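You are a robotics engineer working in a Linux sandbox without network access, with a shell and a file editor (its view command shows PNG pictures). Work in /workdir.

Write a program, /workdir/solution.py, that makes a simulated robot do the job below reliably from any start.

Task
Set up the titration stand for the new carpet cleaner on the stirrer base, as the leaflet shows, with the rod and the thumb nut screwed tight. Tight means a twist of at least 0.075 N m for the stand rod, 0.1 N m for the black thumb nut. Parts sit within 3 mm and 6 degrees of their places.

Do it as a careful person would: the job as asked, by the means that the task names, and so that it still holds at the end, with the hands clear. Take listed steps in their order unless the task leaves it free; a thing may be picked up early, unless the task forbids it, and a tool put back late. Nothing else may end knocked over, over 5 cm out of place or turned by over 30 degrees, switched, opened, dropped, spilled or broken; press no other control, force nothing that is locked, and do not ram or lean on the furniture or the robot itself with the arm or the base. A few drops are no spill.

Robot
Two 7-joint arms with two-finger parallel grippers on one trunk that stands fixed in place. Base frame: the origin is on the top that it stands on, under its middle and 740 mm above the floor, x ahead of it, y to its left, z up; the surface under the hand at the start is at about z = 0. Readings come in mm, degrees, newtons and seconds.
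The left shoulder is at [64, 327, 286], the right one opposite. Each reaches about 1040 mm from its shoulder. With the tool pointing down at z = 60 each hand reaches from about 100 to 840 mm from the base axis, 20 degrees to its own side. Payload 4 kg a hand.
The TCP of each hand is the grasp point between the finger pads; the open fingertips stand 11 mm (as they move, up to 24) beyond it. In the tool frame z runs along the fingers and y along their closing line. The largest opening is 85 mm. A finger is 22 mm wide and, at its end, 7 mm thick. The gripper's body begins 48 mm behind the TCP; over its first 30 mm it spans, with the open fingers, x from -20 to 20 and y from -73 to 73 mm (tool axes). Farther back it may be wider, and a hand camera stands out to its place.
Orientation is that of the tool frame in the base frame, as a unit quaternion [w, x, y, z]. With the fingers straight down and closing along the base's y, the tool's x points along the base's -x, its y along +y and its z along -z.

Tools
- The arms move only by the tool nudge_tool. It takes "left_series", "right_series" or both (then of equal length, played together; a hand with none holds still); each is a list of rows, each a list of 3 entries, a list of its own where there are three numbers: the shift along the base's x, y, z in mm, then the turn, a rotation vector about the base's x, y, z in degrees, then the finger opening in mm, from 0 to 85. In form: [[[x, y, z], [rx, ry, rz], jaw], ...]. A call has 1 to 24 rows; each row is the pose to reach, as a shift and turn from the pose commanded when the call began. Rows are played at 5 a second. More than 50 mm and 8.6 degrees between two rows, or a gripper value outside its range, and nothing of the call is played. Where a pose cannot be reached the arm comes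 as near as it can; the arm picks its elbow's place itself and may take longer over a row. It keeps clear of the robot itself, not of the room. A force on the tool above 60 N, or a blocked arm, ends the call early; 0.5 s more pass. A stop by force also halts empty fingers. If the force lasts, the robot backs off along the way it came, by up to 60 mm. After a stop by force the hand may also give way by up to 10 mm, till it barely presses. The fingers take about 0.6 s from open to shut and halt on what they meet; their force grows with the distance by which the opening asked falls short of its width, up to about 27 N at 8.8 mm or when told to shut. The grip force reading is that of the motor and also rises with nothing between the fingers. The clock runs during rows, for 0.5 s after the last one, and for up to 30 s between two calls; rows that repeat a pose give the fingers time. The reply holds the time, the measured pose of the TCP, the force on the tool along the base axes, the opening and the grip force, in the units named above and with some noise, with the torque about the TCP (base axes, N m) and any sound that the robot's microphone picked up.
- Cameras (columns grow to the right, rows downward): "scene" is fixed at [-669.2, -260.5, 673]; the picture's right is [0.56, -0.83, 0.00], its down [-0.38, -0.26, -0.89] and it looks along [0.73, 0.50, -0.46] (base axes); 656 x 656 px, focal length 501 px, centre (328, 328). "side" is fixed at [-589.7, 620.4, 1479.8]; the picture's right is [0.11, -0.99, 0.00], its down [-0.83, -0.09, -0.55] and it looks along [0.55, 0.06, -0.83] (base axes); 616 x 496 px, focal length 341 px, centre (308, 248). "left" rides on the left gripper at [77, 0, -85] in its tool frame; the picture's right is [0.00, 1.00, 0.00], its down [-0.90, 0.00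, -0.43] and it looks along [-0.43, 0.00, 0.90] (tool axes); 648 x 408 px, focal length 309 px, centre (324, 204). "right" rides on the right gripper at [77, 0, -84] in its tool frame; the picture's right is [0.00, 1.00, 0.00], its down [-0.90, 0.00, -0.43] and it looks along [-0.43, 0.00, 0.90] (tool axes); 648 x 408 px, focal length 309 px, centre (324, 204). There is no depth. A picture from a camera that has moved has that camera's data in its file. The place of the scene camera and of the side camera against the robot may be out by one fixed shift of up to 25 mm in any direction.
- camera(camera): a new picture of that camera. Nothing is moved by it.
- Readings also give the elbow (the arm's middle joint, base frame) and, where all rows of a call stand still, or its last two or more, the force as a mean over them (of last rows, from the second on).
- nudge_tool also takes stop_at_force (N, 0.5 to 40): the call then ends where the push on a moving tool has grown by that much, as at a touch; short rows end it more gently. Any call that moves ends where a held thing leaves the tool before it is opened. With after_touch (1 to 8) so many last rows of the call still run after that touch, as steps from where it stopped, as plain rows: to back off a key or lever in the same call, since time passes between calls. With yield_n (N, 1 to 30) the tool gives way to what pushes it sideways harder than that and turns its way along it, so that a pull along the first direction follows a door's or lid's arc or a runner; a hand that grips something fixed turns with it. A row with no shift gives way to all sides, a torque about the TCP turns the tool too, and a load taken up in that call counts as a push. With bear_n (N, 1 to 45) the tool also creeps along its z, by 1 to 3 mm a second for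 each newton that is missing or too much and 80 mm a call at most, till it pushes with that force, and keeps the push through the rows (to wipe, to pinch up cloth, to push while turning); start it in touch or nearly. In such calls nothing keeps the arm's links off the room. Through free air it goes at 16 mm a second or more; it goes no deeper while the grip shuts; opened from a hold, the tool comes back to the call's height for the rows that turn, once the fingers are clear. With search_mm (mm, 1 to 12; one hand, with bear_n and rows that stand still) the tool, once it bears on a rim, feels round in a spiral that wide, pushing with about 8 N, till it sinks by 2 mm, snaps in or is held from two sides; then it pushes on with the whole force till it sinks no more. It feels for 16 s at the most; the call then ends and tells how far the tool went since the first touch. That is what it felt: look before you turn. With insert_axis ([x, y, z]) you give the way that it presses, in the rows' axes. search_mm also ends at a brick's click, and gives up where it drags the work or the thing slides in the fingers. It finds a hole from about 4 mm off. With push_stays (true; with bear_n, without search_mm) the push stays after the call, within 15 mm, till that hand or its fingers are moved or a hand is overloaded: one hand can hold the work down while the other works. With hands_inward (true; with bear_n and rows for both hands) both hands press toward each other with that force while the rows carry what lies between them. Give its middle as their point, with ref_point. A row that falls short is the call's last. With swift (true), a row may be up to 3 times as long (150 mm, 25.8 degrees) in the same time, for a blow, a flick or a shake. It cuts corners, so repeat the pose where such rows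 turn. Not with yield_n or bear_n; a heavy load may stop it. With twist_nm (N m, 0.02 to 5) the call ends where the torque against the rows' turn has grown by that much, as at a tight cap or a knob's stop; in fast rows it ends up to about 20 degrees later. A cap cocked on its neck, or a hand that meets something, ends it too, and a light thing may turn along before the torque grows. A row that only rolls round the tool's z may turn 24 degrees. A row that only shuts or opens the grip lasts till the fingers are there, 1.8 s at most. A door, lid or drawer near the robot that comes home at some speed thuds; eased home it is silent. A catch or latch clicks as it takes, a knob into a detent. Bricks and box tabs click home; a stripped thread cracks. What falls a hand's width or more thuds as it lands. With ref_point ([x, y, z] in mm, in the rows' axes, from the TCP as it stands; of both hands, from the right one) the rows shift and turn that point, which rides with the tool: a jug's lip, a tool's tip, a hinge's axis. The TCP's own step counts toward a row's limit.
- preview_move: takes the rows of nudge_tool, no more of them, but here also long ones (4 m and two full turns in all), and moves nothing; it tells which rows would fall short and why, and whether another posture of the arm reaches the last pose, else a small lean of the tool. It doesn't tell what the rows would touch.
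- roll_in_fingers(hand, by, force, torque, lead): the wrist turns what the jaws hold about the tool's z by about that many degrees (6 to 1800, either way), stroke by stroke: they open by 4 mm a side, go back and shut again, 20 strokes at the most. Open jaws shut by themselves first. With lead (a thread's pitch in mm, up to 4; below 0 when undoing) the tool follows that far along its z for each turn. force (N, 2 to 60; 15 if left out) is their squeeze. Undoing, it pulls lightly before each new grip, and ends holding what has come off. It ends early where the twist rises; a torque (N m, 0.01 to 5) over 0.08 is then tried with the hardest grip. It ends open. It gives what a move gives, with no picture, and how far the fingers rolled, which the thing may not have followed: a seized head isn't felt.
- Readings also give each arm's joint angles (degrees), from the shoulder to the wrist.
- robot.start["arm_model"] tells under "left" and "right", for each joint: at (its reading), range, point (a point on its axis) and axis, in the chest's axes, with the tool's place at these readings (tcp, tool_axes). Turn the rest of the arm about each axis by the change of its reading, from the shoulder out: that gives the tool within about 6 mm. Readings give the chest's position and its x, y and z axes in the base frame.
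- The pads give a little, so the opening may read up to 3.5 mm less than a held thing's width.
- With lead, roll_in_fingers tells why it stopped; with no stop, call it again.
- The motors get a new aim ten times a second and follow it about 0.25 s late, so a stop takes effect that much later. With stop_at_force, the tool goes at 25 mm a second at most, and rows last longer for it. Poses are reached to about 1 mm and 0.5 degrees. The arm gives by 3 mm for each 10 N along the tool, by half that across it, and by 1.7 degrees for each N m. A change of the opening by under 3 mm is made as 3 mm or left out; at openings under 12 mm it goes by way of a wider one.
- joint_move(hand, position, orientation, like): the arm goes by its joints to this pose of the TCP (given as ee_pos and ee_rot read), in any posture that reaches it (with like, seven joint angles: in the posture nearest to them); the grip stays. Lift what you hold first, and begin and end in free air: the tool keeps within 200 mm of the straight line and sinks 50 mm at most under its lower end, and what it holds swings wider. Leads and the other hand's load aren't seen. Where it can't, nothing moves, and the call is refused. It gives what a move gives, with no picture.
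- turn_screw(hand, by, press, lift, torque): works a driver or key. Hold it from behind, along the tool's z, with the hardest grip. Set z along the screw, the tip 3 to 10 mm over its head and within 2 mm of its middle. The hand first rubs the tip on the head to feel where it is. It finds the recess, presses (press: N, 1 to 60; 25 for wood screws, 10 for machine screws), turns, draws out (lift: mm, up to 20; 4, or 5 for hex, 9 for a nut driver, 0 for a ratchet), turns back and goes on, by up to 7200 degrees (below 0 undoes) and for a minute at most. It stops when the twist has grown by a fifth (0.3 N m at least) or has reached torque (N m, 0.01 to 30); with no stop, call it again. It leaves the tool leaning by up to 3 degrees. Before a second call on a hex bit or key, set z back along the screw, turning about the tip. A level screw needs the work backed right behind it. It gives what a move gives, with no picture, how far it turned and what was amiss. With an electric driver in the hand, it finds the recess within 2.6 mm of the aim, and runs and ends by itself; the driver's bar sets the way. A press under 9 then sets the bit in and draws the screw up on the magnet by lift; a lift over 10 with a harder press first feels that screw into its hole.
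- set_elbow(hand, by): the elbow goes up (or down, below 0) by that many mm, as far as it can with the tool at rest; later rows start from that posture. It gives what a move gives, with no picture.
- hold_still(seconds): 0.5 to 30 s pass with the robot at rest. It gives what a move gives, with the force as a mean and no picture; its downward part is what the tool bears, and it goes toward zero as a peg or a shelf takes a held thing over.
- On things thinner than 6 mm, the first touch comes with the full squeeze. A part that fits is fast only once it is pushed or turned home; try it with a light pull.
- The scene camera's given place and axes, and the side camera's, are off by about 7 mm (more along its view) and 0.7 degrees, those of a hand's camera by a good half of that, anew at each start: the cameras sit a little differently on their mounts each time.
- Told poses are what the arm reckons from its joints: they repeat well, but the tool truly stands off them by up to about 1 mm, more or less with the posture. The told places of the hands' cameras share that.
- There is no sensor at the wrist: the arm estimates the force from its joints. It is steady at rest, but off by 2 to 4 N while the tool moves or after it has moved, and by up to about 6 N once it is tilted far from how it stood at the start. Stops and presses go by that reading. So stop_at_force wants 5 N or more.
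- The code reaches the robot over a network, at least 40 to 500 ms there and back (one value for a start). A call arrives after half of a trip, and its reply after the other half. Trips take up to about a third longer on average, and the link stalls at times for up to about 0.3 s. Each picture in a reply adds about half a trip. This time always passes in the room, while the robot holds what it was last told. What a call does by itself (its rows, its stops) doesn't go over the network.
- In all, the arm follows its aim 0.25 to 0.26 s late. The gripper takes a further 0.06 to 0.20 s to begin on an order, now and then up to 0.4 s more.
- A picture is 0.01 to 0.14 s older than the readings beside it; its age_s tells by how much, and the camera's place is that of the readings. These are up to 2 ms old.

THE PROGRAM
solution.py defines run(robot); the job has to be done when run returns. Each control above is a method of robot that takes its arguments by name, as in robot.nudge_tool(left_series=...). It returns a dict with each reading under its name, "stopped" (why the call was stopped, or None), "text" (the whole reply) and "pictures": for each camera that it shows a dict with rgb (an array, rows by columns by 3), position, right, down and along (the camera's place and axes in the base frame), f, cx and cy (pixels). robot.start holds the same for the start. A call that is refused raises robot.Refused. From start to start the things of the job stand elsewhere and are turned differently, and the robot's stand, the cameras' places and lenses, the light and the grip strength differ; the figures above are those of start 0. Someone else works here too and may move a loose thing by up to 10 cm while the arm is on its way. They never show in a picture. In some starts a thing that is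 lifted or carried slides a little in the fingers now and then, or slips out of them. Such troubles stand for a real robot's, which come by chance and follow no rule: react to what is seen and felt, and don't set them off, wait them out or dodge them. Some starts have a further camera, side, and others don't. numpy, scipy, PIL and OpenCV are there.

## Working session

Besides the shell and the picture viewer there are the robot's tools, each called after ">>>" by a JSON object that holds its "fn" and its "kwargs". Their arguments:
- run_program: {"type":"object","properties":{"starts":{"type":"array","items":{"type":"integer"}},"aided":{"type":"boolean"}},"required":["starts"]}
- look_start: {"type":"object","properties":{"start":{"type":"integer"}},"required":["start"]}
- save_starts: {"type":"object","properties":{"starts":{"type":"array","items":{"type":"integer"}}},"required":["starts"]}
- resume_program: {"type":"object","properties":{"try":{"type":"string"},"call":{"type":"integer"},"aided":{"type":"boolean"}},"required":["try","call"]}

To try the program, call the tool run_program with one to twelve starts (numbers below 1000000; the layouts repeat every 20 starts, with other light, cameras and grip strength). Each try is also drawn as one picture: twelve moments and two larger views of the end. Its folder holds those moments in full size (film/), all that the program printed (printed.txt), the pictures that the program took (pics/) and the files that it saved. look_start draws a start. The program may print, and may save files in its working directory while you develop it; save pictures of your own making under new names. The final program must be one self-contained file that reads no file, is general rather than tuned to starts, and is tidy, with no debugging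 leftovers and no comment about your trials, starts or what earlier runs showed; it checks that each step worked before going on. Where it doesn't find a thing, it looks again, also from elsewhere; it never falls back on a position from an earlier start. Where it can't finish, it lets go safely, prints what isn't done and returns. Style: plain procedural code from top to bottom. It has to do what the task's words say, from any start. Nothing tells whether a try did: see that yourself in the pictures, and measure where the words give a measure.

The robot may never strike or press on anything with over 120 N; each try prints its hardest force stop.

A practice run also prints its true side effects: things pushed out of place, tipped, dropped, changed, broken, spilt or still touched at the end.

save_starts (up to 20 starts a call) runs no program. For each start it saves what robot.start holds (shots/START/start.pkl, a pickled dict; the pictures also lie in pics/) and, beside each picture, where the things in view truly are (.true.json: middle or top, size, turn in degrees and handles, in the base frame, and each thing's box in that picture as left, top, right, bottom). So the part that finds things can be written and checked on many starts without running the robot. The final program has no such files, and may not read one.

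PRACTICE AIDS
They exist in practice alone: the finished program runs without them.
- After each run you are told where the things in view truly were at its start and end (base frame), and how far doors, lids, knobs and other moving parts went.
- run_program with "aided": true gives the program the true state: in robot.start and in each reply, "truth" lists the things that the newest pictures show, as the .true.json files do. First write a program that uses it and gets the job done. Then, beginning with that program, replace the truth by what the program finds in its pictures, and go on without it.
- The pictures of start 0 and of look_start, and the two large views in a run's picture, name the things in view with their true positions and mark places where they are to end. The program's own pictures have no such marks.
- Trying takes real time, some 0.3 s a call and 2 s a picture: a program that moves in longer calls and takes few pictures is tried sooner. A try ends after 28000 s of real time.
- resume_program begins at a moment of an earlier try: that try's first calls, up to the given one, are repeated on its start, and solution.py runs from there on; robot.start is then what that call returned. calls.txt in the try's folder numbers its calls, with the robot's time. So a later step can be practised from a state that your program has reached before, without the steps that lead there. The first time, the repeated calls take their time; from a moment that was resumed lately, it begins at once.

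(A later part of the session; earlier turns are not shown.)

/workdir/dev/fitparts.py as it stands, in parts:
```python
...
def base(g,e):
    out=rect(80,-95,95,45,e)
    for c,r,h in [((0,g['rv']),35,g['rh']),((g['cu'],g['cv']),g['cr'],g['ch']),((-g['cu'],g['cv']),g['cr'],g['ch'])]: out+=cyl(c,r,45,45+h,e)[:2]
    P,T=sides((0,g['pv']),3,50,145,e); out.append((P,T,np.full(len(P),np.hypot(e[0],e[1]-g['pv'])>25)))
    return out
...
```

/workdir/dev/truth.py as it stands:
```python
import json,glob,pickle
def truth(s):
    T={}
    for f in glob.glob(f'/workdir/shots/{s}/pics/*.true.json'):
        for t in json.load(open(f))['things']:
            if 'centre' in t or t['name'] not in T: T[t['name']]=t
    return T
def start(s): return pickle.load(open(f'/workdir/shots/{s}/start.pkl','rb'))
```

>>> {"fn": "run_program", "kwargs": {"starts": [0,1,2,3]}}

```text
start 0: the program ran to its end; ended at 14 s after 15 calls; force stops 0; side effects: none; picture: runs/016_start0/film.png
truly, at the start (base frame, mm): titration beaker middle [290.0, 344.0, 41.0], turned 122.0 degrees; large stir bar middle [372.0, 148.0, 4.0], turned 110.0 degrees; long red spacer middle [371.0, 444.0, 41.0], turned 64.0 degrees; short black spacer middle [314.0, 195.0, 25.0], turned 165.0 degrees; electrode head middle [516.0, 259.0, 10.0], turned -11.0 degrees; plug-head pH electrode middle [42.0, -177.0, 77.0], turned -135.0 degrees; temperature probe middle [7.0, -212.0, 78.0], turned -135.0 degrees; short burette middle [116.0, -109.0, 140.0], turned -135.0 degrees; burette arm middle [420.0, 76.0, 6.0], turned -88.0 degrees; burette funnel middle [78.0, -141.0, 98.0], turned -135.0 degrees; green cleaner vial middle [601.0, 325.0, 33.0], turned 134.0 degrees; yellow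 cleaner vial middle [572.0, 177.0, 33.0], turned -90.0 degrees; stand rod middle [148.0, -71.0, 98.0], turned -135.0 degrees; black thumb nut middle [44.0, -81.0, 10.0], turned 110.0 degrees; leaflet middle [576.0, -6.0, 133.0], turned -135.0 degrees; titration stirrer base middle [222.0, 68.0, 75.0], turned -135.0 degrees
truly, at the end (base frame, mm): titration beaker middle [290.0, 344.0, 41.0], turned 122.0 degrees; large stir bar middle [372.0, 148.0, 4.0], turned 110.0 degrees; long red spacer middle [371.0, 444.0, 41.0], turned 64.0 degrees; short black spacer middle [314.0, 195.0, 25.0], turned 165.0 degrees; electrode head middle [516.0, 259.0, 10.0], turned -11.0 degrees; plug-head pH electrode middle [42.0, -177.0, 77.0], turned -135.0 degrees; temperature probe middle [7.0, -212.0, 78.0], turned -135.0 degrees; short burette middle [116.0, -109.0, 140.0], turned -135.0 degrees; burette arm middle [420.0, 76.0, 6.0], turned -88.0 degrees; burette funnel middle [78.0, -141.0, 98.0], turned -135.0 degrees; green cleaner vial middle [601.0, 325.0, 33.0], turned 134.0 degrees; yellow cleaner vial middle [572.0, 177.0, 33.0], turned -90.0 degrees; stand rod middle [148.0, -71.0, 98.0], turned -135.0 degrees; black thumb nut middle [44.0, -81.0, 10.0], turned 110.0 degrees; leaflet middle [576.0, -6.0, 133.0], turned -135.0 degrees; titration stirrer base middle [222.0, 68.0, 75.0], turned -135.0 degrees
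18:00:16 13.0 3.0 12.8

start 1: the program ran to its end; ended at 13 s after 15 calls; force stops 0; side effects: none; picture: runs/016_start1/film.png
truly, at the start (base frame, mm): titration beaker middle [462.0, 296.0, 41.0], turned -43.0 degrees; large stir bar middle [428.0, -28.0, 4.0], turned -89.0 degrees; long red spacer middle [351.0, 208.0, 41.0], turned 2.0 degrees; short black spacer middle [178.0, 370.0, 25.0], turned 97.0 degrees; electrode head middle [366.0, 100.0, 10.0], turned -100.0 degrees; plug-head pH electrode middle [355.0, -445.0, 77.0], turned -90.0 degrees; temperature probe middle [355.0, -495.0, 78.0], turned -90.0 degrees; short burette middle [359.0, -345.0, 140.0], turned -90.0 degrees; burette arm middle [479.0, -135.0, 6.0], turned 0.0 degrees; burette funnel middle [355.0, -395.0, 98.0], turned -90.0 degrees; green cleaner vial middle [349.0, 383.0, 33.0], turned 58.0 degrees; yellow cleaner vial middle [285.0, 176.0, 33.0], turned -52.0 degrees; stand rod middle [355.0, -295.0, 98.0], turned -90.0 degrees; black thumb nut middle [433.0, -396.0, 10.0], turned 83.0 degrees; leaflet middle [618.0, -4.0, 133.0], turned -89.0 degrees; titration stirrer base middle [308.0, -145.0, 75.0], turned -90.0 degrees
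truly, at the end (base frame, mm): titration beaker middle [462.0, 296.0, 41.0], turned -43.0 degrees; large stir bar middle [428.0, -28.0, 4.0], turned -89.0 degrees; long red spacer middle [351.0, 208.0, 41.0], turned 2.0 degrees; short black spacer middle [178.0, 370.0, 25.0], turned 97.0 degrees; electrode head middle [366.0, 100.0, 10.0], turned -100.0 degrees; plug-head pH electrode middle [355.0, -445.0, 77.0], turned -90.0 degrees; temperature probe middle [355.0, -495.0, 78.0], turned -90.0 degrees; short burette middle [359.0, -345.0, 140.0], turned -90.0 degrees; burette arm middle [479.0, -135.0, 6.0], turned 0.0 degrees; burette funnel middle [355.0, -395.0, 98.0], turned -90.0 degrees; green cleaner vial middle [349.0, 383.0, 33.0], turned 58.0 degrees; yellow cleaner vial middle [285.0, 176.0, 33.0], turned -52.0 degrees; stand rod middle [355.0, -295.0, 98.0], turned -90.0 degrees; black thumb nut middle [433.0, -396.0, 10.0], turned 83.0 degrees; leaflet middle [618.0, -4.0, 133.0], turned -89.0 degrees; titration stirrer base middle [308.0, -145.0, 75.0], turned -90.0 degrees
18:00:15 12.5 2.7 12.6

start 2: the program ran to its end; ended at 14 s after 15 calls; force stops 0; side effects: none; picture: runs/016_start2/film.png
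truly, at the start (base frame, mm): titration beaker middle [365.0, 334.0, 41.0], turned 12.0 degrees; large stir bar middle [305.0, 44.0, 4.0], turned -113.0 degrees; long red spacer middle [151.0, 350.0, 41.0], turned -112.0 degrees; short black spacer middle [487.0, 271.0, 25.0], turned 32.0 degrees; electrode head middle [143.0, 167.0, 10.0], turned 117.0 degrees; plug-head pH electrode middle [355.0, -395.0, 77.0], turned -90.0 degrees; temperature probe middle [355.0, -445.0, 78.0], turned -90.0 degrees; short burette middle [359.0, -295.0, 140.0], turned -90.0 degrees; burette arm middle [442.0, 61.0, 6.0], turned -159.0 degrees; burette funnel middle [355.0, -345.0, 98.0], turned -90.0 degrees; green cleaner vial middle [373.0, 264.0, 33.0], turned 178.0 degrees; yellow cleaner vial middle [355.0, 405.0, 33.0], turned 38.0 degrees; stand rod middle [355.0, -245.0, 98.0], turned -90.0 degrees; black thumb nut middle [220.0, -259.0, 10.0], turned 174.0 degrees; leaflet middle [616.0, 75.0, 133.0], turned -90.0 degrees; titration stirrer base middle [308.0, -95.0, 75.0], turned -90.0 degrees
truly, at the end (base frame, mm): titration beaker middle [365.0, 334.0, 41.0], turned 12.0 degrees; large stir bar middle [305.0, 44.0, 4.0], turned -113.0 degrees; long red spacer middle [151.0, 350.0, 41.0], turned -112.0 degrees; short black spacer middle [487.0, 271.0, 25.0], turned 32.0 degrees; electrode head middle [143.0, 167.0, 10.0], turned 117.0 degrees; plug-head pH electrode middle [355.0, -395.0, 77.0], turned -90.0 degrees; temperature probe middle [355.0, -445.0, 78.0], turned -90.0 degrees; short burette middle [359.0, -295.0, 140.0], turned -90.0 degrees; burette arm middle [442.0, 61.0, 6.0], turned -159.0 degrees; burette funnel middle [355.0, -345.0, 98.0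], turned -90.0 degrees; green cleaner vial middle [373.0, 264.0, 33.0], turned 178.0 degrees; yellow cleaner vial middle [355.0, 405.0, 33.0], turned 38.0 degrees; stand rod middle [355.0, -245.0, 98.0], turned -90.0 degrees; black thumb nut middle [220.0, -259.0, 10.0], turned 174.0 degrees; leaflet middle [616.0, 75.0, 133.0], turned -90.0 degrees; titration stirrer base middle [308.0, -95.0, 75.0], turned -90.0 degrees
18:00:16 12.9 3.2 13.2

start 3: the program ran to its end; ended at 13 s after 15 calls; force stops 0; side effects: none; picture: runs/016_start3/film.png
truly, at the start (base frame, mm): titration beaker middle [190.0, 270.0, 41.0], turned -31.0 degrees; long red spacer middle [151.0, -18.0, 41.0], turned 149.0 degrees; short black spacer middle [221.0, 67.0, 25.0], turned -95.0 degrees; electrode head middle [341.0, 166.0, 10.0], turned -69.0 degrees; plug-head pH electrode middle [355.0, -445.0, 77.0], turned -90.0 degrees; temperature probe middle [355.0, -495.0, 78.0], turned -90.0 degrees; short burette middle [359.0, -345.0, 140.0], turned -90.0 degrees; burette arm middle [376.0, 8.0, 6.0], turned 80.0 degrees; burette funnel middle [355.0, -395.0, 98.0], turned -90.0 degrees; green cleaner vial middle [555.0, 332.0, 33.0], turned 135.0 degrees; yellow cleaner vial middle [373.0, 264.0, 33.0], turned -115.0 degrees; stand rod middle [355.0, -295.0, 98.0], turned -90.0 degrees; black thumb nut middle [268.0, -417.0, 10.0], turned -120.0 degrees; leaflet middle [616.0, 25.0, 133.0], turned -90.0 degrees; tissue box middle [615.0, -685.0, 85.0], turned -78.0 degrees; titration stirrer base middle [308.0, -145.0, 75.0], turned -90.0 degrees
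truly, at the end (base frame, mm): titration beaker middle [190.0, 270.0, 41.0], turned -31.0 degrees; long red spacer middle [151.0, -18.0, 41.0], turned 149.0 degrees; short black spacer middle [221.0, 67.0, 25.0], turned -95.0 degrees; electrode head middle [341.0, 166.0, 10.0], turned -69.0 degrees; plug-head pH electrode middle [355.0, -445.0, 77.0], turned -90.0 degrees; temperature probe middle [355.0, -495.0, 78.0], turned -90.0 degrees; short burette middle [359.0, -345.0, 140.0], turned -90.0 degrees; burette arm middle [376.0, 8.0, 6.0], turned 80.0 degrees; burette funnel middle [355.0, -395.0, 98.0], turned -90.0 degrees; green cleaner vial middle [555.0, 332.0, 33.0], turned 135.0 degrees; yellow cleaner vial middle [373.0, 264.0, 33.0], turned -115.0 degrees; stand rod middle [355.0, -295.0, 98.0], turned -90.0 degrees; black thumb nut middle [268.0, -417.0, 10.0], turned -120.0 degrees; leaflet middle [616.0, 25.0, 133.0], turned -90.0 degrees; tissue box middle [615.0, -685.0, 85.0], turned -78.0 degrees; titration stirrer base middle [308.0, -145.0, 75.0], turned -90.0 degrees
truly, parts that move: light switch rocker turns from -7 (shut) to 7 (open) degrees: 7 at the start, 7 to 7 on the way, 7 at the end
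18:00:15 12.9 2.8 12.7
```

```bash
mkdir -p /workdir/dev/src; cd /workdir/dev/src; df -h /workdir | tail -1
cat > 10_shapes.py <<'E'
"""Set up the titration stand on the stirrer base, as the leaflet shows.

Lengths are in mm, angles in degrees, poses are 4 x 4 matrices in the robot's base frame.
A thing's own frame has its origin under its middle, with z up. The stand's frame has x to
the right and y to the back, as seen from the front of the stirrer base.
"""
import heapq

import cv2
import numpy as np
from scipy.ndimage import map_coordinates
from scipy.optimize import least_squares
from scipy.spatial.transform import Rotation

HANDS = ("left", "right")
UP = np.array([0.0, 0.0, 1.0])


class Trouble(Exception):
    """A step did not work out."""


# ---------------------------------------------------------------- poses and solids

def turn(axis, angle):
    """Pose (or poses) turned about axis 0, 1 or 2."""
    a = np.radians(angle)
    pose = np.zeros(np.shape(a) + (4, 4)) + np.eye(4)
    i, j = (axis + 1) % 3, (axis + 2) % 3
    pose[..., i, i] = pose[..., j, j] = np.cos(a)
    pose[..., j, i] = np.sin(a)
    pose[..., i, j] = -np.sin(a)
    return pose


def at(x=0.0, y=0.0, z=0.0, yaw=0.0):
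    pose = turn(2, yaw)
    pose[:3, 3] = x, y, z
    return pose


def raised(pose, height):
    return at(z=height) @ pose


def apply(pose, points):
    return np.asarray(points, float) @ np.swapaxes(pose[..., :3, :3], -1, -2) + (
        pose[:3, 3] if pose.ndim == 2 else pose[..., None, :3, 3])


def heading(pose):
    return np.degrees(np.arctan2(pose[1, 0], pose[0, 0]))


def unit(vectors):
    return vectors / (np.linalg.norm(vectors, axis=-1, keepdims=True) + 1e-9)


def box(width, depth, bottom, top, x=0.0, y=0.0, corner=0.0, wall=0.0):
    """A solid: its centre's pose, half sizes, corner radius and, for a tube, wall thickness."""
    return at(x, y, (bottom + top) / 2), np.array([width, depth, top - bottom]) / 2, corner, wall


def cylinder(radius, bottom, top, x=0.0, y=0.0, wall=0.0):
    return box(2 * radius, 2 * radius, bottom, top, x, y, radius, wall)


def link(start, end, radius):
    """A cylinder between two points."""
    start, end = np.asarray(start, float), np.asarray(end, float)
    pose = at(*start)
    pose[:3, :3] = Rotation.align_vectors([unit(end - start)], [UP])[0].as_matrix()
    return placed(pose, [cylinder(radius, 0, np.linalg.norm(end - start))])[0]


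def placed(pose, solids):
    return [(pose @ solid[0],) + solid[1:] for solid in solids]


def distance(points, solids, limit=100.0):
    """Signed distance from each point to the nearest solid, up to the limit."""
    flat = points.reshape(-1, 3)
    nearest = np.full(len(flat), limit)
    low, high = flat.min(0) - limit, flat.max(0) + limit
    for pose, half, corner, wall in solids:
        reach = np.abs(pose[:3, :3]) @ half
        if np.any(pose[:3, 3] + reach < low) or np.any(pose[:3, 3] - reach > high):
            continue
        x, y, z = np.abs(pose[:3, :3].T @ (flat - pose[:3, 3]).T) - (half - [corner, corner, 0])[:, None]
        side = np.sqrt(np.maximum(x, 0) ** 2 + np.maximum(y, 0) ** 2) + np.minimum(np.maximum(x, y), 0) - corner
        if wall:
            side = np.abs(side + wall / 2) - wall / 2
        outside = np.sqrt(np.maximum(side, 0) ** 2 + np.maximum(z, 0) ** 2)
        np.minimum(nearest, outside + np.minimum(np.maximum(side, z), 0), out=nearest)
    return nearest.reshape(points.shape[:-1])


def clearance(poses, balls, solids):
    """Least gap between the solids and the balls (x, y, z, radius), for each pose of the balls."""
    return (distance(apply(poses, balls[:, :3]), solids) - balls[:, 3]).min(-1)


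def balls_of(solids):
    """Balls that roughly fill the solids."""
    balls = []
    for pose, half, _, _ in solids:
        radius = min(half.min(), 12.0)
        steps = [np.linspace(radius - h, h - radius, int(np.ceil((h - radius) / max(radius, 6))) + 1) for h in half]
        centres = apply(pose, np.stack(np.meshgrid(*steps), -1).reshape(-1, 3))
        balls.append(np.c_[centres, np.full(len(centres), radius)])
    return np.vstack(balls)


E
cat > 20_kit.py <<'E'
# ---------------------------------------------------------------- the kit

ROD_Y, RING_Y, BURETTE_Y, PROBE_Y = 70.4, -20.0, -1.7, -28.2
CUP_X, CUP_Y = 58.4, -63.4
DECK = 45.0
RACK_TOP = 94.0
SLOT_PITCH = 50.0
ROOM_BEHIND = 400.0

STAND = [box(160, 190, 0, DECK),
         cylinder(35, DECK, DECK + 13, y=RING_Y, wall=5),
         cylinder(17.1, DECK, DECK + 17, CUP_X, CUP_Y, wall=3),
         cylinder(17.1, DECK, DECK + 17, -CUP_X, CUP_Y, wall=3),
         cylinder(3, DECK, 151, y=29.1),
         cylinder(3, DECK, DECK + 13, y=ROD_Y),
         box(26, 14, 8, 36, 50, -102)]
RACK = [box(250, 34, 0, RACK_TOP), box(250, 50, 0, 6)]
LEAFLET = [box(420, 193, 0, 6, y=96.5)] + placed(turn(0, -27.0), [box(420, 120, 0, 297, y=60)])

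# For each part: its solids; its width between the fingers, the height at which it is gripped and
# the directions in which the fingers may close (None: any); its seat on the stand and the turns
# about the vertical that leave it looking the same (None: any); its slot in the rack, counted
# from the stand, with the height at which it hangs there.
PARTS = {
    "stand rod": dict(
        solids=[cylinder(6, 0, 157), cylinder(3, 157, 183)],
        width=12, grip=137, closing=None, seat=at(0, ROD_Y, DECK), same=None, slot=(0, 6)),
    "long red spacer": dict(
        solids=[cylinder(12, 0, 81)],
        width=24, grip=68, closing=None, seat=at(0, ROD_Y, DECK), same=None),
    "beaker": dict(
        solids=[cylinder(30, 0, 81, wall=3)],
        width=60, grip=70, closing=(0, 30, 45, 135, 150, 180, 210, 225, 315, 330),
        seat=at(0, RING_Y, DECK), same=(0,)),
    "stir bar": dict(
        solids=[box(29, 8, 0, 8, corner=4)],
        width=8, grip=4, closing=(0, 180), seat=at(0, RING_Y, DECK + 4), same=(0, 180)),
    "electrode head": dict(
        solids=[box(58, 135, 0, 20)],
        width=58, grip=10, closing=(90, 270), seat=at(0, 18.8, 126), same=(0,)),
    "temperature probe": dict(
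        solids=[cylinder(2, 0, 80), cylinder(7, 80, 120), cylinder(4, 120, 128)],
        width=14, grip=108, closing=None, seat=at(15.5, PROBE_Y, 66), same=None, slot=(4, 14)),
    "pH electrode": dict(
        solids=[cylinder(6, 0, 84), cylinder(8.8, 84, 124), cylinder(5, 124, 134)],
        width=17.6, grip=112, closing=None, seat=at(-14.3, PROBE_Y, 62), same=None, slot=(3, 10)),
    "short black spacer": dict(
        solids=[cylinder(12, 0, 49)],
        width=24, grip=36, closing=None, seat=at(0, ROD_Y, 146), same=None),
    "burette": dict(
        solids=[cylinder(3, 0, 36), cylinder(7.5, 36, 55), cylinder(6, 55, 164), cylinder(10, 77, 85),
                box(8, 14, 38, 54, y=12)],
        width=12, grip=146, closing=None, seat=at(0, BURETTE_Y, 110), same=(0,), slot=(1, 58)),
    "burette arm": dict(
        solids=[box(30, 102, 0, 12)],
        width=30, grip=6, closing=(90, 270), seat=at(0, 34.3, 195), same=(0, 180)),
    "thumb nut": dict(
        solids=[cylinder(15, 0, 20)],
        width=30, grip=18, closing=None, seat=at(0, ROD_Y, 207), same=None),
    "funnel": dict(
        solids=[cylinder(3, 0, 20), cylinder(11, 20, 39), cylinder(18, 39, 48)],
        width=36, grip=44, closing=None, seat=at(0, BURETTE_Y, 254), same=None, slot=(2, 74)),
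    "yellow vial": dict(
        solids=[cylinder(12.5, 0, 54), cylinder(11.75, 54, 66)],
        width=25, grip=48, closing=None, seat=at(CUP_X, CUP_Y, DECK), same=None),
    "green vial": dict(
        solids=[cylinder(12.5, 0, 54), cylinder(11.75, 54, 66)],
        width=25, grip=48, closing=None, seat=at(-CUP_X, CUP_Y, DECK), same=None),
}
SHAPES = {"stand": STAND, "rack": RACK, "leaflet": LEAFLET, **{name: part["solids"] for name, part in PARTS.items()}}

# What the program knows at the moment.
world = {}      # name -> pose of each thing that has been found and is not in a hand
state = {}      # the robot, its last readings, and for each hand its aim, jaw, load and camera


def height_of(name):
    return max(pose[2, 3] + half[2] for pose, half, _, _ in SHAPES[name])


def seat_of(name):
    return world["stand"] @ PARTS[name]["seat"]


E
cat > 30_body.py <<'E'
# ---------------------------------------------------------------- the robot's body

SHOULDER = {"left": np.array([60.0, 330.0, 286.0]), "right": np.array([60.0, -330.0, 286.0])}
SIGNS = {"left": np.array([-1, 1, 1, 1, 1, 1, 1]), "right": np.array([1, 1, -1, 1, -1, 1, -1])}
UPPER_ARM, FOREARM, WRIST = 420.8, 314.4, 309.5
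LOWEST = np.array([-175, -126, -175, 2, -175, -117, -175])
HIGHEST = np.array([175, 126, 175, 145, 175, 117, 175])
SWIVELS = np.array([0.0, -15, 15, -30, 30, -50, 50])
DOWN = turn(1, 180.0)

TABLE = [box(4000, 4000, -100, 0)]
TRUNK = [cylinder(56, 0, 100), box(195, 72, 90, 132, x=-32), link([0, 0, 120], [-165, 0, 840], 22),
         cylinder(70, 820, 1200, x=-160)] + [cylinder(52, 0, 340, *SHOULDER[hand][:2]) for hand in HANDS]
PALM = np.array(
    [(x, y, -60, 12) for x in (-8, 8) for y in (-26, -9, 9, 26)]
    + [(0, y, -84, 24) for y in (-30, 0, 30)]
    + [(0, 0, -z, 40) for z in (120, 150, 185, 225, 265)]
    + [(-45, y, -z, 14) for y in (-6, 6) for z in (96, 111)]
    + [(x, y, -z, 12) for x in (73, 90) for y in (-6, 6) for z in (94, 107)] + [(55, 0, -120, 18)]
    + [(x, y, -155, 18) for x in (42, 66) for y in (-29, 0, 29)], float)


def finger_reach(opening):
    """How far the fingertips stand beyond the TCP."""
    return np.sqrt(57.15 ** 2 - (opening / 2 - 5.5) ** 2) - 32.85


def fingers(opening):
    """Balls that fill both fingers with their linkages, in the tool's frame."""
    tip, inner = finger_reach(opening), opening / 2
    balls = [(x, inner + 3.5, tip - back, 3.5) for x in (-7.5, 0, 7.5) for back in (3.5, 10, 17)]
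    balls += [(x, inner + 6, tip - back, 6) for x in (-6, 6) for back in (25, 34)]
    for share in np.linspace(0, 1, 4):
        y, z = (1 - share) * np.array([inner + 21, tip - 52]) + share * np.array([56 + opening / 12, -72])
        balls += [(-9, y, z, 10), (9, y, z, 10)]
    return np.vstack([balls, np.array(balls) * [1, -1, 1, 1]])


def forward(hand, joints):
    """Elbow, wrist and tool pose for joint angles (one set or many)."""
    angles = np.moveaxis(np.asarray(joints, float) * SIGNS[hand], -1, 0)
    elbow = at(*SHOULDER[hand]) @ turn(2, angles[0]) @ turn(1, angles[1]) @ turn(2, angles[2]) @ at(z=UPPER_ARM)
    wrist = elbow @ turn(1, angles[3]) @ at(z=FOREARM)
    tool = wrist @ turn(2, angles[4]) @ turn(1, angles[5]) @ turn(2, angles[6]) @ at(z=WRIST, yaw=180)
    return elbow[..., :3, 3], wrist[..., :3, 3], tool


def zyz_angles(frames):
    first = np.arctan2(frames[..., 1, 2], frames[..., 0, 2])
    second = np.arccos(np.clip(frames[..., 2, 2], -1, 1))
    third = np.arctan2(frames[..., 2, 1], -frames[..., 2, 0])
    return np.degrees(np.stack([first, second, third], -1))


def wrapped(angles):
    return (angles + 180) % 360 - 180


def postures(hand, poses, swivels=SWIVELS):
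    """Joint angles for tool poses, for each swivel of the elbow away from straight up."""
    poses = poses[..., None, :, :]
    wrist = poses[..., :3, 3] - WRIST * poses[..., :3, 2] - SHOULDER[hand]
    span = np.linalg.norm(wrist, axis=-1, keepdims=True)
    along = wrist / span
    above = unit(UP - along * along[..., 2:])
    swivel = np.radians(swivels)[:, None] + 1e-4
    out = above * np.cos(swivel) + np.cross(along, above) * np.sin(swivel)
    cosine = np.clip((UPPER_ARM ** 2 + span ** 2 - FOREARM ** 2) / (2 * UPPER_ARM * span), -1, 1)
    upper = along * cosine + out * np.sqrt(1 - cosine ** 2)
    lower = unit(wrist - UPPER_ARM * upper)
    hinge = np.cross(out, along)
    shoulder = zyz_angles(np.stack([np.cross(hinge, upper), hinge, upper], -1))
    shoulder = np.where(np.abs(shoulder[..., 2:]) > 90, wrapped(shoulder * [1, -1, 1] + 180 * np.array([1, 0, 1])), shoulder)
    bend = np.degrees(np.arccos(np.clip((upper * lower).sum(-1, keepdims=True), -1, 1)))
    forearm = np.stack([np.cross(hinge, lower), hinge, lower], -2)
    return np.concatenate([shoulder, bend, zyz_angles(forearm @ poses[..., :3, :3] * [-1, -1, 1])], -1) * SIGNS[hand]


def arm_gap(hand, joints, balls, solids):
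    """Least gap from the arm's links to the solids, and from the hand to its own upper arm."""
    elbow, wrist, tool = forward(hand, joints)
    upper = SHOULDER[hand] + (elbow - SHOULDER[hand])[..., None, :] * np.linspace(0.45, 1, 5)[:, None]
    lower = elbow[..., None, :] + (wrist - elbow)[..., None, :] * np.linspace(0.2, 1, 5)[:, None]
    gap = distance(np.concatenate([upper, lower], -2), solids, 200.0).min(-1) - 58
    points = apply(tool, balls[:, :3]) - SHOULDER[hand]
    axis = unit(elbow - SHOULDER[hand])[..., None, :]
    points = points - axis * np.clip((points * axis).sum(-1, keepdims=True), 0, UPPER_ARM)
    return np.minimum(gap, (np.linalg.norm(points, axis=-1) - balls[:, 3]).min(-1) - 55)


def posture_costs(hand, poses, solids):
    """How awkward each posture is: near a limit, elbow swung out, or close to something."""
    joints = postures(hand, poses)
    room = np.minimum(joints - LOWEST, HIGHEST - joints) - [5, 5, 5, 0, 5, 5, 12]
    room[..., 3] = np.minimum(joints[..., 3] - 18, 143 - joints[..., 3])
    cost = np.exp(-np.maximum(room, 0) / 7).sum(-1) * 2 + (SWIVELS / 35) ** 2 + (joints[..., 6] / 220) ** 2
    usable = room.min(-1) > 0
    if usable.any():
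        gap = arm_gap(hand, joints[usable], PALM[::2], solids)
        cost[usable] += np.where(gap > 12, 3 * np.exp(-np.maximum(gap, 0) / 35), np.inf)
    return joints, np.where(usable, cost, np.inf)


def other(hand):
    return HANDS[hand == "left"]


def arm_solids(hand, joints):
    elbow, wrist, tool = forward(hand, joints)
    return [link(SHOULDER[hand], elbow + 45 * unit(elbow - SHOULDER[hand]), 58),
            link(elbow, wrist + 45 * unit(wrist - elbow), 55)] + placed(
        tool, [cylinder(50, -WRIST, -100), box(160, 150, -175, -45, x=22), box(44, 150, -45, 25)])


def obstacles(without=()):
    """The solids of the trunk, the wall and everything on the table."""
    solids = list(TRUNK)
    if "stand" in world:
        solids += placed(world["stand"], [box(4000, 400, 0, 2000, y=ROOM_BEHIND + 200)])
    for name, pose in world.items():
        if name not in without:
            solids += placed(pose, SHAPES[name])
    return solids


E
cat > 50_plan.py <<'E'
# ---------------------------------------------------------------- choosing grips

TILTS = np.array([0.0, 12, -12, 24, -24, 36, -36, 48, -48, 60, -60])
YAWS = np.arange(0.0, 360, 15)


def grip_on(name, yaw, tilt, pose=np.eye(4)):
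    """The tool's pose in a part's frame, drawn back far enough for the fingertips to clear the table."""
    part = PARTS[name]
    tip = finger_reach(part["width"])
    grip = at(z=part["grip"], yaw=yaw) @ turn(1, -tilt) @ DOWN @ at(z=12 - tip)
    lowest = apply(pose @ grip, [[-11, 0, tip], [11, 0, tip]])[:, 2].min()
    return np.linalg.inv(pose) @ raised(pose @ grip, max(0.0, 1.8 - lowest))


def free_height(name, pose, solids):
    """How far a part must be over this pose to be clear of everything on its way up."""
    heights = np.arange(20.0, 320, 5)
    gaps = clearance(np.array([raised(pose, h) for h in heights]), balls_of(SHAPES[name]), solids)
    tight = np.nonzero(gaps < 6)[0]
    return max(40.0, heights[tight[-1]] + 16) if len(tight) else 40.0


def stroke_costs(name, poses, opening, rise, solids, own, others):
    """Cost of each tool pose for each hand, with the straight way up from it, and the best swivel."""
    width = PARTS[name]["width"]
    jaws = np.vstack([fingers(width), fingers(opening)])
    gap = np.minimum(clearance(poses, PALM, solids + TABLE + own), clearance(poses, jaws, solids))
    for height in np.arange(12, rise + 12, 12):
        open_ones = gap > 1.5
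        if open_ones.any():
            gap[open_ones] = np.minimum(gap[open_ones], clearance(
                raised(poses[open_ones], height), np.vstack([PALM, jaws]), solids))
    usable = gap > 1.5
    costs, swivels = {}, {}
    for hand in HANDS:
        costs[hand], swivels[hand] = np.full(gap.shape, np.inf), np.zeros(gap.shape, int)
        if usable.any():
            low_joints, low = posture_costs(hand, poses[usable], solids + others[hand])
            high_joints, high = posture_costs(hand, raised(poses[usable], rise), solids + others[hand])
            cost = np.where(np.abs(high_joints - low_joints)[..., 4:].max(-1) < 60, (low + high) / 2, np.inf)
            costs[hand][usable] = cost.min(-1) + 10 * np.exp(-gap[usable] / 4) + np.exp(-gap[usable] / 15)
            swivels[hand][usable] = cost.argmin(-1)
    return costs, swivels, gap


def plan_move(name, goal, same, hands=HANDS):
    """Choose the hand and the grip with which a part goes from where it is to the goal."""
    part, start = PARTS[name], world[name]
    solids = obstacles(without=[name])
    others = {hand: arm_solids(other(hand), state[other(hand)]["rest"]) for hand in HANDS}
    yaws = YAWS if part["closing"] is None else np.array(part["closing"], float)
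    grips = np.array([[grip_on(name, yaw, tilt, start) for yaw in yaws] for tilt in TILTS])
    opening = min(85.0, part["width"] + 18)
    above = height_of(name) - part["grip"] + 45
    lift = max(free_height(name, start, solids), above)
    hover = max(free_height(name, goal, solids), above)
    picks = stroke_costs(name, start @ grips, opening, lift, solids, placed(start, part["solids"]), others)
    puts = stroke_costs(name, goal @ grips, part["width"] + 10, hover, solids, placed(goal, part["solids"]), others)
    turned = (yaws[None, :] - yaws[:, None]) % 360
    allowed = np.where(np.isin(turned, same), 0, np.inf) if same else np.zeros(turned.shape)
    plans = []
    for hand in hands:
        total = picks[0][hand][:, :, None] + puts[0][hand][:, None, :] + allowed
        total += ((TILTS / 24) ** 2 + (TILTS != 0) * 0.5)[:, None, None]
        t, i, j = np.unravel_index(total.argmin(), total.shape)
        if np.isfinite(total[t, i, j]):
            plans.append(dict(cost=total[t, i, j], hand=hand, grip=grips[t, i], turn=turned[i, j], tilt=TILTS[t],
                              opening=opening, above=above, lift=lift, hover=hover,
                              swivels=(SWIVELS[picks[1][hand][t, i]], SWIVELS[puts[1][hand][t, j]]),
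                              gaps=(picks[2][t, i], puts[2][t, j])))
    return min(plans, key=lambda plan: plan["cost"], default=None)


E
cat > /workdir/dev/off.py <<'E'
# offline helpers: load the sources into one namespace
import sys,glob,types,json,pickle,numpy as np
sys.path.insert(0,'/workdir/dev')
from truth import truth,start
np.set_printoptions(precision=2,suppress=True,linewidth=170)
def load(skip=('9',)):
    M=types.ModuleType('sol')
    for f in sorted(glob.glob('/workdir/dev/src/*.py')):
        if not f.split('/')[-1].startswith(skip): exec(compile(open(f).read(),f,'exec'),M.__dict__)
    return M
NAMES={'titration beaker':'beaker','large stir bar':'stir bar','long red spacer':'long red spacer','short black spacer':'short black spacer','electrode head':'electrode head','plug-head pH electrode':'pH electrode','temperature probe':'temperature probe','short burette':'burette','burette arm':'burette arm','burette funnel':'funnel','green cleaner vial':'green vial','yellow cleaner vial':'yellow vial','stand rod':'stand rod','black thumb nut':'thumb nut','leaflet':'leaflet','titration stirrer base':'stand'}
def pose_of(M,t):
    n=NAMES[t['name']]; T=M.at(t['centre'][0],t['centre'][1],t['foot_top_z'][0],t['yaw'])
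    return T@M.at(y={'stand':6.5,'burette':-4.5,'leaflet':-96.5}.get(n,0))
def true_world(M,things):
    W={NAMES[t['name']]:pose_of(M,t) for t in things if t['name'] in NAMES and 'centre' in t}
    if 'stand' in W: W['rack']=W['stand']@M.at(250,40)
    return W
E
cat > /tmp/t.py <<'E'
import sys; sys.path.insert(0,'/workdir/dev')
from off import *
import time
M=load()
for s in (0,2,5,13):
    r=start(s)
    for h in M.HANDS:
        q=np.array(r[h+'_joint angles']); e,w,T=M.forward(h,q); print(h,T[:3,3]-r[h+'_ee_pos'],e-r[h+'_elbow'], np.abs(M.forward(h,M.postures(h,T))[2]-T).max())
for s in range(20):
    W=true_world(M,truth(s).values()); M.world.clear(); M.world.update(W)
    ya=M.heading(W['stand'])
    for h,az in (('left',100),('right',ya-35)):
        T=M.at(*M.SHOULDER[h][:2],0,az)@M.at(270,0,400,180)@M.DOWN
        M.state[h]=dict(rest=M.postures(h,T)[0])
    t=time.time(); o=[]
    for n,p in M.PARTS.items():
        if n not in M.world: o.append(n[:6]+':?'); continue
        g=M.seat_of(n)
        if n=='stir bar': g=M.raised(g,42)
        pl=M.plan_move(n,g,p['same'])
        o.append(n.split()[-1][:4]+(':NONE' if pl is None else ':%s%+d c%.0f g%.0f/%.0f'%(pl['hand'][0],pl['tilt'],pl['cost'],*np.minimum(pl['gaps'],40))))
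        M.world[n]=M.seat_of(n)
    print(s,'%.0fs'%(time.time()-t),' '.join(o))
E
python3 /tmp/t.py
```

```text
/dev/vda        252G  1.7G   80G   3% /
left [-0.4  13.56 -6.71] [-5.   10.47 -3.09] 3.2797644280435634e-06
right [ 3.99  0.92 -1.93] [ 0.54  5.74 -1.33] 3.3000515031744726e-07
left [ 2.67 -1.17 -0.94] [-1.22 -5.28 -0.66] 6.627344646403799e-07
right [15.6   0.11 -8.27] [12.32  3.9  -3.65] 6.963464329601265e-07
left [-4.2  -2.37  1.98] [ 0.32 -6.86  0.91] 4.0150024460672284e-07
right [ 0.99 -0.86  0.04] [-4.05  3.34 -0.18] 2.8545474606289645e-07
left [ 2.4  -1.14 -1.31] [-3.12 -5.14 -0.92] 7.407322755170753e-08
right [-17.57  -2.14   4.25] [-13.49   2.64   1.68] 5.997826974635245e-06
0 2s rod:l+0 c2 g16/16 spac:r-24 c6 g40/6 beak:r-12 c3 g40/11 bar:r+0 c6 g34/4 head:l+0 c2 g40/11 prob:l-12 c3 g15/15 elec:l+0 c3 g16/15 spac:r+0 c4 g40/6 bure:l+0 c1 g40/40 arm:l+0 c2 g40/12 nut:NONE funn:l+0 c2 g12/18 vial:l+12 c3 g23/17 vial:l+12 c3 g40/17
1 3s rod:r+0 c2 g16/16 spac:r-24 c6 g38/6 beak:l+0 c2 g40/18 bar:l+0 c7 g19/4 head:r+0 c2 g40/11 prob:r+0 c2 g16/16 elec:r+0 c2 g16/15 spac:r+12 c5 g39/6 bure:r+0 c1 g40/40 arm:r+0 c4 g8/12 nut:r+0 c5 g10/7 funn:r+0 c2 g12/18 vial:l+12 c3 g40/17 vial:l+12 c3 g40/15
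2 2s rod:r+0 c2 g16/16 spac:r+36 c7 g17/6 beak:l+0 c2 g32/18 bar:r+0 c6 g29/4 head:r+0 c3 g40/11 prob:r+0 c2 g16/16 elec:r+0 c2 g16/15 spac:l+0 c4 g22/6 bure:r+0 c1 g40/40 arm:r+0 c2 g40/12 nut:l+0 c4 g40/7 funn:r+0 c2 g12/18 vial:l+12 c2 g40/18 vial:r+0 c2 g40/10
3 2s rod:r+0 c2 g16/16 spac:l-24 c6 g40/6 beak:r+0 c3 g40/18 stir b:? head:r+0 c2 g38/11 prob:r+0 c2 g16/16 elec:r+0 c2 g16/15 spac:r+0 c4 g40/6 bure:r+0 c1 g40/40 arm:r+0 c2 g19/12 nut:l-12 c7 g13/5 funn:r+0 c2 g12/18 vial:l+12 c2 g40/17 vial:l+12 c3 g40/15
4 2s rod:l+0 c2 g16/16 spac:r-24 c7 g15/6 beak:l+0 c2 g40/18 bar:r-12 c8 g18/3 head:l+0 c2 g40/11 prob:l-12 c3 g15/15 elec:l+0 c3 g16/15 spac:l+0 c4 g40/6 bure:l+0 c1 g40/40 arm:r-12 c2 g40/21 nut:l+0 c5 g12/7 funn:l+0 c2 g12/18 vial:r+12 c2 g40/18 vial:l+12 c3 g40/17
5 3s rod:l+0 c2 g16/16 spac:r-24 c6 g26/6 beak:l+0 c2 g40/18 bar:l+0 c7 g14/4 head:l+0 c2 g40/11 prob:l+0 c2 g16/16 elec:l+0 c2 g16/15 spac:l+0 c4 g40/6 bure:l+0 c1 g40/40 arm:l+0 c2 g28/12 nut:r+0 c5 g20/7 funn:l+0 c2 g12/18 vial:l+0 c3 g40/10 vial:l+12 c3 g40/18
6 2s rod:l+0 c2 g16/16 spac:l-24 c6 g40/6 beak:l+0 c2 g40/18 bar:l+0 c6 g40/4 head:l+0 c3 g29/11 prob:l+0 c2 g16/16 elec:l+0 c2 g16/15 spac:l+0 c4 g40/6 bure:l+0 c1 g40/40 arm:l+12 c4 g8/21 nut:l+0 c4 g12/7 funn:l+0 c2 g12/18 vial:l+0 c3 g40/10 vial:l+12 c2 g40/18
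7 3s rod:l+0 c2 g16/16 spac:r-24 c6 g40/6 beak:l-12 c3 g40/19 stir b:? head:l+0 c2 g40/11 prob:l+0 c2 g16/16 elec:l+0 c2 g16/15 spac:l+0 c4 g40/6 bure:l+0 c1 g40/40 arm:l+0 c2 g40/12 nut:l+0 c4 g31/7 funn:l+0 c2 g12/18 vial:l+0 c3 g37/10 vial:l+12 c2 g40/18
8 2s rod:l+0 c2 g16/16 spac:r-24 c6 g40/6 beak:r+0 c2 g40/18 stir b:? head:l+0 c2 g24/11 prob:l-12 c3 g15/15 elec:l+0 c3 g16/15 spac:r+0 c4 g33/6 bure:l+0 c1 g40/40 arm:l+0 c2 g40/12 nut:l+0 c4 g22/7 funn:l+0 c2 g12/18 vial:l+12 c3 g40/17 vial:l+12 c3 g29/17
9 3s rod:l+0 c2 g16/16 spac:l-24 c6 g40/6 beak:l+0 c2 g40/18 bar:r+0 c7 g40/4 head:l+0 c2 g24/11 prob:l+0 c2 g16/16 elec:l+0 c2 g16/15 spac:l+0 c4 g38/6 bure:l+0 c1 g40/40 arm:l+12 c3 g40/21 nut:r+0 c4 g40/7 funn:l+0 c2 g12/18 vial:l+0 c3 g40/10 vial:l+12 c2 g40/18
10 2s rod:r+0 c2 g16/16 spac:r-24 c6 g37/6 beak:l+0 c2 g40/18 stir b:? head:r+0 c2 g31/11 prob:r+0 c2 g16/16 elec:r+0 c2 g16/15 spac:r+12 c5 g27/6 bure:r+0 c1 g40/40 arm:r+0 c2 g40/12 nut:r+0 c4 g32/7 funn:r+0 c2 g12/18 vial:l+24 c4 g39/16 vial:r+12 c2 g40/18
11 2s rod:l+0 c2 g16/16 spac:l-24 c6 g40/6 beak:l+0 c2 g40/18 stir b:? head:l+0 c2 g40/11 prob:l+0 c2 g16/16 elec:l+0 c2 g16/15 spac:l+0 c4 g27/6 bure:l+0 c1 g40/40 arm:l+0 c2 g40/12 nut:l+0 c4 g40/7 funn:l+0 c2 g12/18 vial:l+0 c3 g40/10 vial:l+12 c2 g40/18
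12 3s rod:l+0 c2 g16/16 spac:r-24 c6 g40/6 beak:l+0 c2 g40/18 bar:r-12 c10 g11/3 head:l+0 c3 g40/11 prob:l+0 c2 g16/16 elec:l+0 c2 g16/15 spac:l+0 c4 g40/6 bure:l+0 c1 g40/40 arm:l+0 c2 g18/12 nut:r+0 c4 g38/7 funn:l+0 c2 g12/18 vial:l+12 c4 g40/17 vial:l+12 c3 g40/18
13 2s rod:r+0 c2 g16/16 spac:l-24 c6 g40/6 beak:l+0 c2 g18/18 bar:r+0 c7 g15/4 head:l+12 c3 g40/14 prob:r+0 c2 g16/16 elec:r+0 c2 g16/15 spac:r+0 c4 g40/6 bure:r+0 c1 g40/40 arm:NONE thumb :? funn:r+0 c2 g12/18 vial:l+12 c3 g40/18 vial:r+12 c2 g40/18
14 3s rod:l+0 c2 g16/16 spac:r-24 c6 g40/6 beak:l-12 c3 g40/19 bar:l+0 c6 g30/4 head:l+0 c2 g40/11 prob:l+0 c2 g16/16 elec:l+0 c2 g16/15 spac:l+0 c4 g24/6 bure:l+0 c1 g40/40 arm:l+0 c2 g40/12 nut:r+24 c7 g29/4 funn:l+0 c2 g12/18 vial:l+0 c3 g40/10 vial:l+12 c2 g40/18
15 2s rod:l+0 c2 g16/16 spac:r-24 c6 g40/6 beak:l+0 c2 g40/18 stir b:? head:l+0 c2 g40/11 prob:l-12 c3 g15/15 elec:l+0 c3 g16/15 spac:l+0 c4 g40/6 bure:l+0 c1 g40/40 arm:r+0 c2 g40/12 nut:l+0 c5 g11/7 funn:l+0 c2 g12/18 vial:r+12 c3 g38/18 vial:l+12 c3 g40/17
16 2s rod:l+0 c2 g16/16 spac:r-24 c6 g37/6 beak:l+0 c2 g40/18 bar:l+0 c7 g30/4 head:l+0 c2 g40/11 prob:l-12 c3 g15/15 elec:l+0 c3 g16/15 spac:l+0 c4 g40/6 bure:l+0 c1 g40/40 arm:l+0 c2 g31/12 nut:r+0 c4 g29/7 funn:l+0 c2 g12/18 vial:l+12 c3 g40/17 vial:r+12 c3 g27/18
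17 2s rod:l+0 c2 g16/16 spac:r-24 c6 g40/6 beak:r+0 c2 g40/18 bar:l+12 c8 g15/3 head:l+0 c3 g40/11 prob:l-12 c3 g15/15 elec:l+0 c3 g16/15 spac:l+0 c4 g40/6 bure:l+0 c1 g40/40 arm:r+0 c2 g40/12 nut:l+0 c4 g40/7 funn:l+0 c2 g12/18 vial:r+12 c3 g30/18 vial:l+12 c3 g40/17
18 2s rod:l+0 c2 g16/16 spac:r-24 c6 g40/6 beak:l+0 c2 g40/18 bar:r+12 c9 g16/3 head:r+0 c3 g40/11 prob:l-12 c3 g15/15 elec:l+0 c3 g16/15 spac:r+0 c4 g40/6 bure:l+0 c1 g40/40 arm:r+0 c2 g40/12 nut:NONE funn:l+0 c2 g12/18 vial:l+12 c3 g40/17 vial:r+12 c3 g40/18
19 2s rod:l+0 c2 g16/16 spac:l-24 c6 g24/6 beak:l+0 c2 g40/18 stir b:? head:l+0 c2 g40/11 prob:l+0 c2 g16/16 elec:l+0 c2 g16/15 spac:l+0 c4 g40/6 bure:l+0 c1 g40/40 arm:l+0 c2 g40/12 nut:l+0 c4 g16/7 funn:l+0 c2 g12/18 vial:l+0 c3 g40/10 vial:l+24 c3 g39/17
```

```bash
cd /workdir; grep -h "roll_in" runs/00[789]*/printed.txt | cut -c1-420 | head -12; grep -n "search" runs/01[0-4]*/printed.txt | cut -c1-400 | head -5; python3 - <<'E'
import pickle
L=pickle.load(open('/workdir/runs/006_start2/log.pkl','rb')); print({k:v for k,v in L[0][2].items() if k!='rgb'})
E
ls runs/016_start0 runs/016_start0/pics; cat runs/016_start0/calls.txt | head -3
```

```text
roll_in_fingers {'by': 720, 'force': 15, 'torque': 0.1, 'lead': 1.0} t 67.1 at [385.4 -95.5 197.4] F [-0.1, -1.7, -1.5] T [0.31, 0.08, -0.06] op 18.9 None {'left_mean force': [-0.86, 1.13, -0.76], 'right_mean force': [-0.15, -1.65, -1.45], 'fingers rolled': 720.0, 'strokes': 5} -123.1
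roll_in_fingers {'by': 1800, 'force': 15, 'torque': 0.1, 'lead': 1.0} t 130.8 at [385.1 -95.  193.4] F [-1.7, -1.4, -0.7] T [0.17, -0.11, -0.15] op 18.9 None {'left_mean force': [-0.84, 1.15, -0.7], 'right_mean force': [-1.72, -1.46, -0.63], 'fingers rolled': 820.0, 'strokes': 6} -175.2
roll_in_fingers {'by': 1800, 'force': 15, 'torque': 0.1, 'lead': 1.0} t 185.5 at [385.  -95.2 191.6] F [-0.6, -0.8, -0.7] T [-0.07, -0.01, 0.01] op 18.9 the twist at the wrist rose to the torque asked for {'left_mean force': [-0.88, 1.16, -0.73], 'right_mean force': [-0.52, -0.8, -0.68], 'fingers rolled': 606.0, 'strokes': 5} -86.8
runs/012_start2/printed.txt:17:search [  0.2  -0.1 -80.5] None {}
{'position': array([ 253.1, -151.5,  293.8]), 'right': array([-6.426e-01,  7.662e-01,  1.000e-04]), 'down': array([0.7212, 0.6049, 0.3376]), 'along': array([ 0.2586,  0.217 , -0.9413]), 'f': 308.9, 'cx': 324.0, 'cy': 204.0, 'age_s': 0.087}
runs/016_start0:
calls.txt
film
film.png
pics
printed.txt
solution.py

runs/016_start0/pics:
000_left.json
000_left.png
000_right.json
000_right.png
000_scene.json
000_scene.png
000_side.json
000_side.png
015_left.json
015_left.png
016_left.json
016_left.png
017_left.json
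017_left.png
1 1.0 s nudge_tool
2 2.1 s nudge_tool
3 3.1 s nudge_tool
```

```bash
cd /workdir; cat runs/007_start2/printed.txt | cut -c1-330 | tail -8; cat runs/008_start2/printed.txt | cut -c1-330; cat runs/012_start2/printed.txt | cut -c1-200 | head -22; sed -n '/^def run/,$p' runs/008_start2/solution.py
```

```text
right_opening: 18.9
right_grasp_force: 0.1
right_joint angles: [86.6, 46.5, 89.4, 106.3, -47.9, 79.0, -175.2]
right_elbow: [90.1, -21.9, 571.1]
chest position: [-0.0, -0.1, 285.7]
chest axes: [[1.0, 0.0, 0.0], [0.0, 1.0, 0.0], [0.0, 0.0, 1.0]]
fingers rolled: 820.0
strokes: 6
back t 136.3 at [384.6 -95.3 193.5] err [-0.2  0.1  0. ] [-0.21  0.15 -0.15] F [-0.1, -0.8, 0.0] op 22.0 0.1 None {"right joints allow a turn about the tool's z of": [190.0, -300.0]}
back t 140.6 at [384.7 -95.3 193.5] err [-0.1  0.1  0. ] [-0.16 -0.04  0.16] F [-0.1, -0.5, -0.6] op 22.0 0.1 None {"right joints allow a turn about the tool's z of": [330.0, -160.0]}
roll_in_fingers {'by': 1800, 'force': 15, 'torque': 0.1, 'lead': 1.0} t 185.5 at [385.  -95.2 191.6] F [-0.6, -0.8, -0.7] T [-0.07, -0.01, 0.01] op 18.9 the twist at the wrist rose to the torque asked for {'left_mean force': [-0.88, 1.16, -0.73], 'right_mean force': [-0.52, -0.8, -0.68], 'fingers rolled': 606.0, 'strokes': 5} -8
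   TRUE electrode head [143.0, 167.0, 10.0] 117.0 0 [0.0, 20.0]
   TRUE plug-head pH electrode [355.0, -395.0, 77.0] -90.0 0 [10.0, 144.0]
   TRUE stand rod [385.0, -95.0, 137.0] -84.0 0 [45.0, 228.0]
   TRUE titration stirrer base [309.0, -95.0, 75.0] -90.0 0 [0.0, 151.0]
 0.0
right_joint angles: [72.0, 25.1, 50.1, 106.3, -21.8, 58.9, -86.8]
right_elbow: [123.9, -159.0, 664.9]
chest position: [-0.0, -0.1, 285.7]
chest axes: [[1.0, 0.0, 0.0], [0.0, 1.0, 0.0], [0.0, 0.0, 1.0]]
fingers rolled: 606.0
strokes: 5
stopped: the twist at the wrist rose to the torque asked for 88.84255886077881
grip black spacer t 388.5 at [487.6 270.6  55.2] err [0.4 0.1 0.2] [-0.11 -0.04  0.13] F [-1.9, 1.7, 0.5] op 23.1  
   TRUE short black spacer [385.0, -96.0, 259.0] 76.0 0 [234.0, 283.0]
down t 402.1 at [386.  -95.6 201.5] err [ 0.7 -0.1  4.5] [-0.08  0.08 -0.16] F [-3.1, 3.6, -1.4] op 23.1 stopped in row 19  
   TRUE short black spacer [386.0, -95.0, 171.0] 75.0 0 [146.0, 196.0]
grip burette t 413.5 at [ 354.4 -294.4  217.7] err [-0.3  0.6 -0.3] [-0.   -0.16  0.  ] F [-1.3, -0.7, -0.1] op 12.0  
   TRUE short burette [318.0, -95.0, 252.0] -90.0 0 [170.0, 335.0]
down t 423.1 at [313.1 -94.3 270. ] err [0.3 0.8 4. ] [-0.08 -0.08 -0.08] F [-0.4, -0.6, 1.5] op 12.0 stopped in row 13  
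   TRUE short burette [317.0, -95.0, 192.0] -90.0 0 [110.0, 274.0]
grip burette arm t 436.1 at [441.8  61.7  25.2] err [-0.5  0.4  0.2] [ 0.09 -0.06 -0.22] F [-2.3, 2.2, -0.1] op 30.0  
   TRUE burette arm [349.0, -95.0, 286.0] -90.0 0 [280.0, 292.0]
down t 448.4 at [348.6 -95.9 220.7] err [-1.  -0.4  4.7] [ 0.11 -0.23  0.  ] F [-4.3, 1.7, -0.1] op 30.0 stopped in row 18  
   TRUE burette arm [349.0, -96.0, 201.0] -90.0 0 [195.0, 208.0]
grip nut t 463.0 at [ 221.7 -257.9  129.4] err [  1.7   0.6 101.4] [0.   0.16 0.  ] F [-0.5, -2.2, 0.4] op 0.0  
   TRUE black thumb nut [220.0, -259.0, 10.0] 174.0 0 [0.0, 20.0]
down t 472.6 at [385.5 -95.4 349.5] err [  0.7  -0.1 101.5] [-0.24  0.27 -0.26] F [0.1, -0.7, 0.5] op 0.0  
   TRUE black thumb nut [220.0, -259.0, 10.0] 174.0 0 [0.0, 20.0]
search [  0.2  -0.1 -80.5] None {}
down2 t 487.5 at [384.8 -95.6 251.9] err [-0.9 -0.1  3.9] [0. 0. 0.] F [0.6, -1.6, 0.9] op 0.0 stopped in row 5 ( 
   TRUE black thumb nut [220.0, -259.0, 10.0] 174.0 0 [0.0, 20.0]
147.73030853271484
roll_in_fingers {'by': 1800, 'force': 15, 'torque': 0.13, 'lead': 1.0} t 554.9 at [385.  -94.5 248.2] F [0.3, -1.0, 0.0] T [0.13, 0.06, -0.05] op 12.7 None {'fingers rolled': 429.0, 'strokes': 8} -107
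   TRUE black thumb nut [220.0, -259.0, 10.0] 174.0 0 [0.0, 20.0]
def run(robot):
    init(robot); h='right'; t=time.time()
    S['rightjaw']=22
    p=pose(h)[0]
    go(h,p,ori(-200),22,tag='back'); go(h,p,ori(-60),22,tag='back')
    call(h,'roll_in_fingers',by=1800,force=15,torque=0.1,lead=1.0); tr(h,'rod','base')
    print(S['r']['text'][-300:], time.time()-t)
    save()
```

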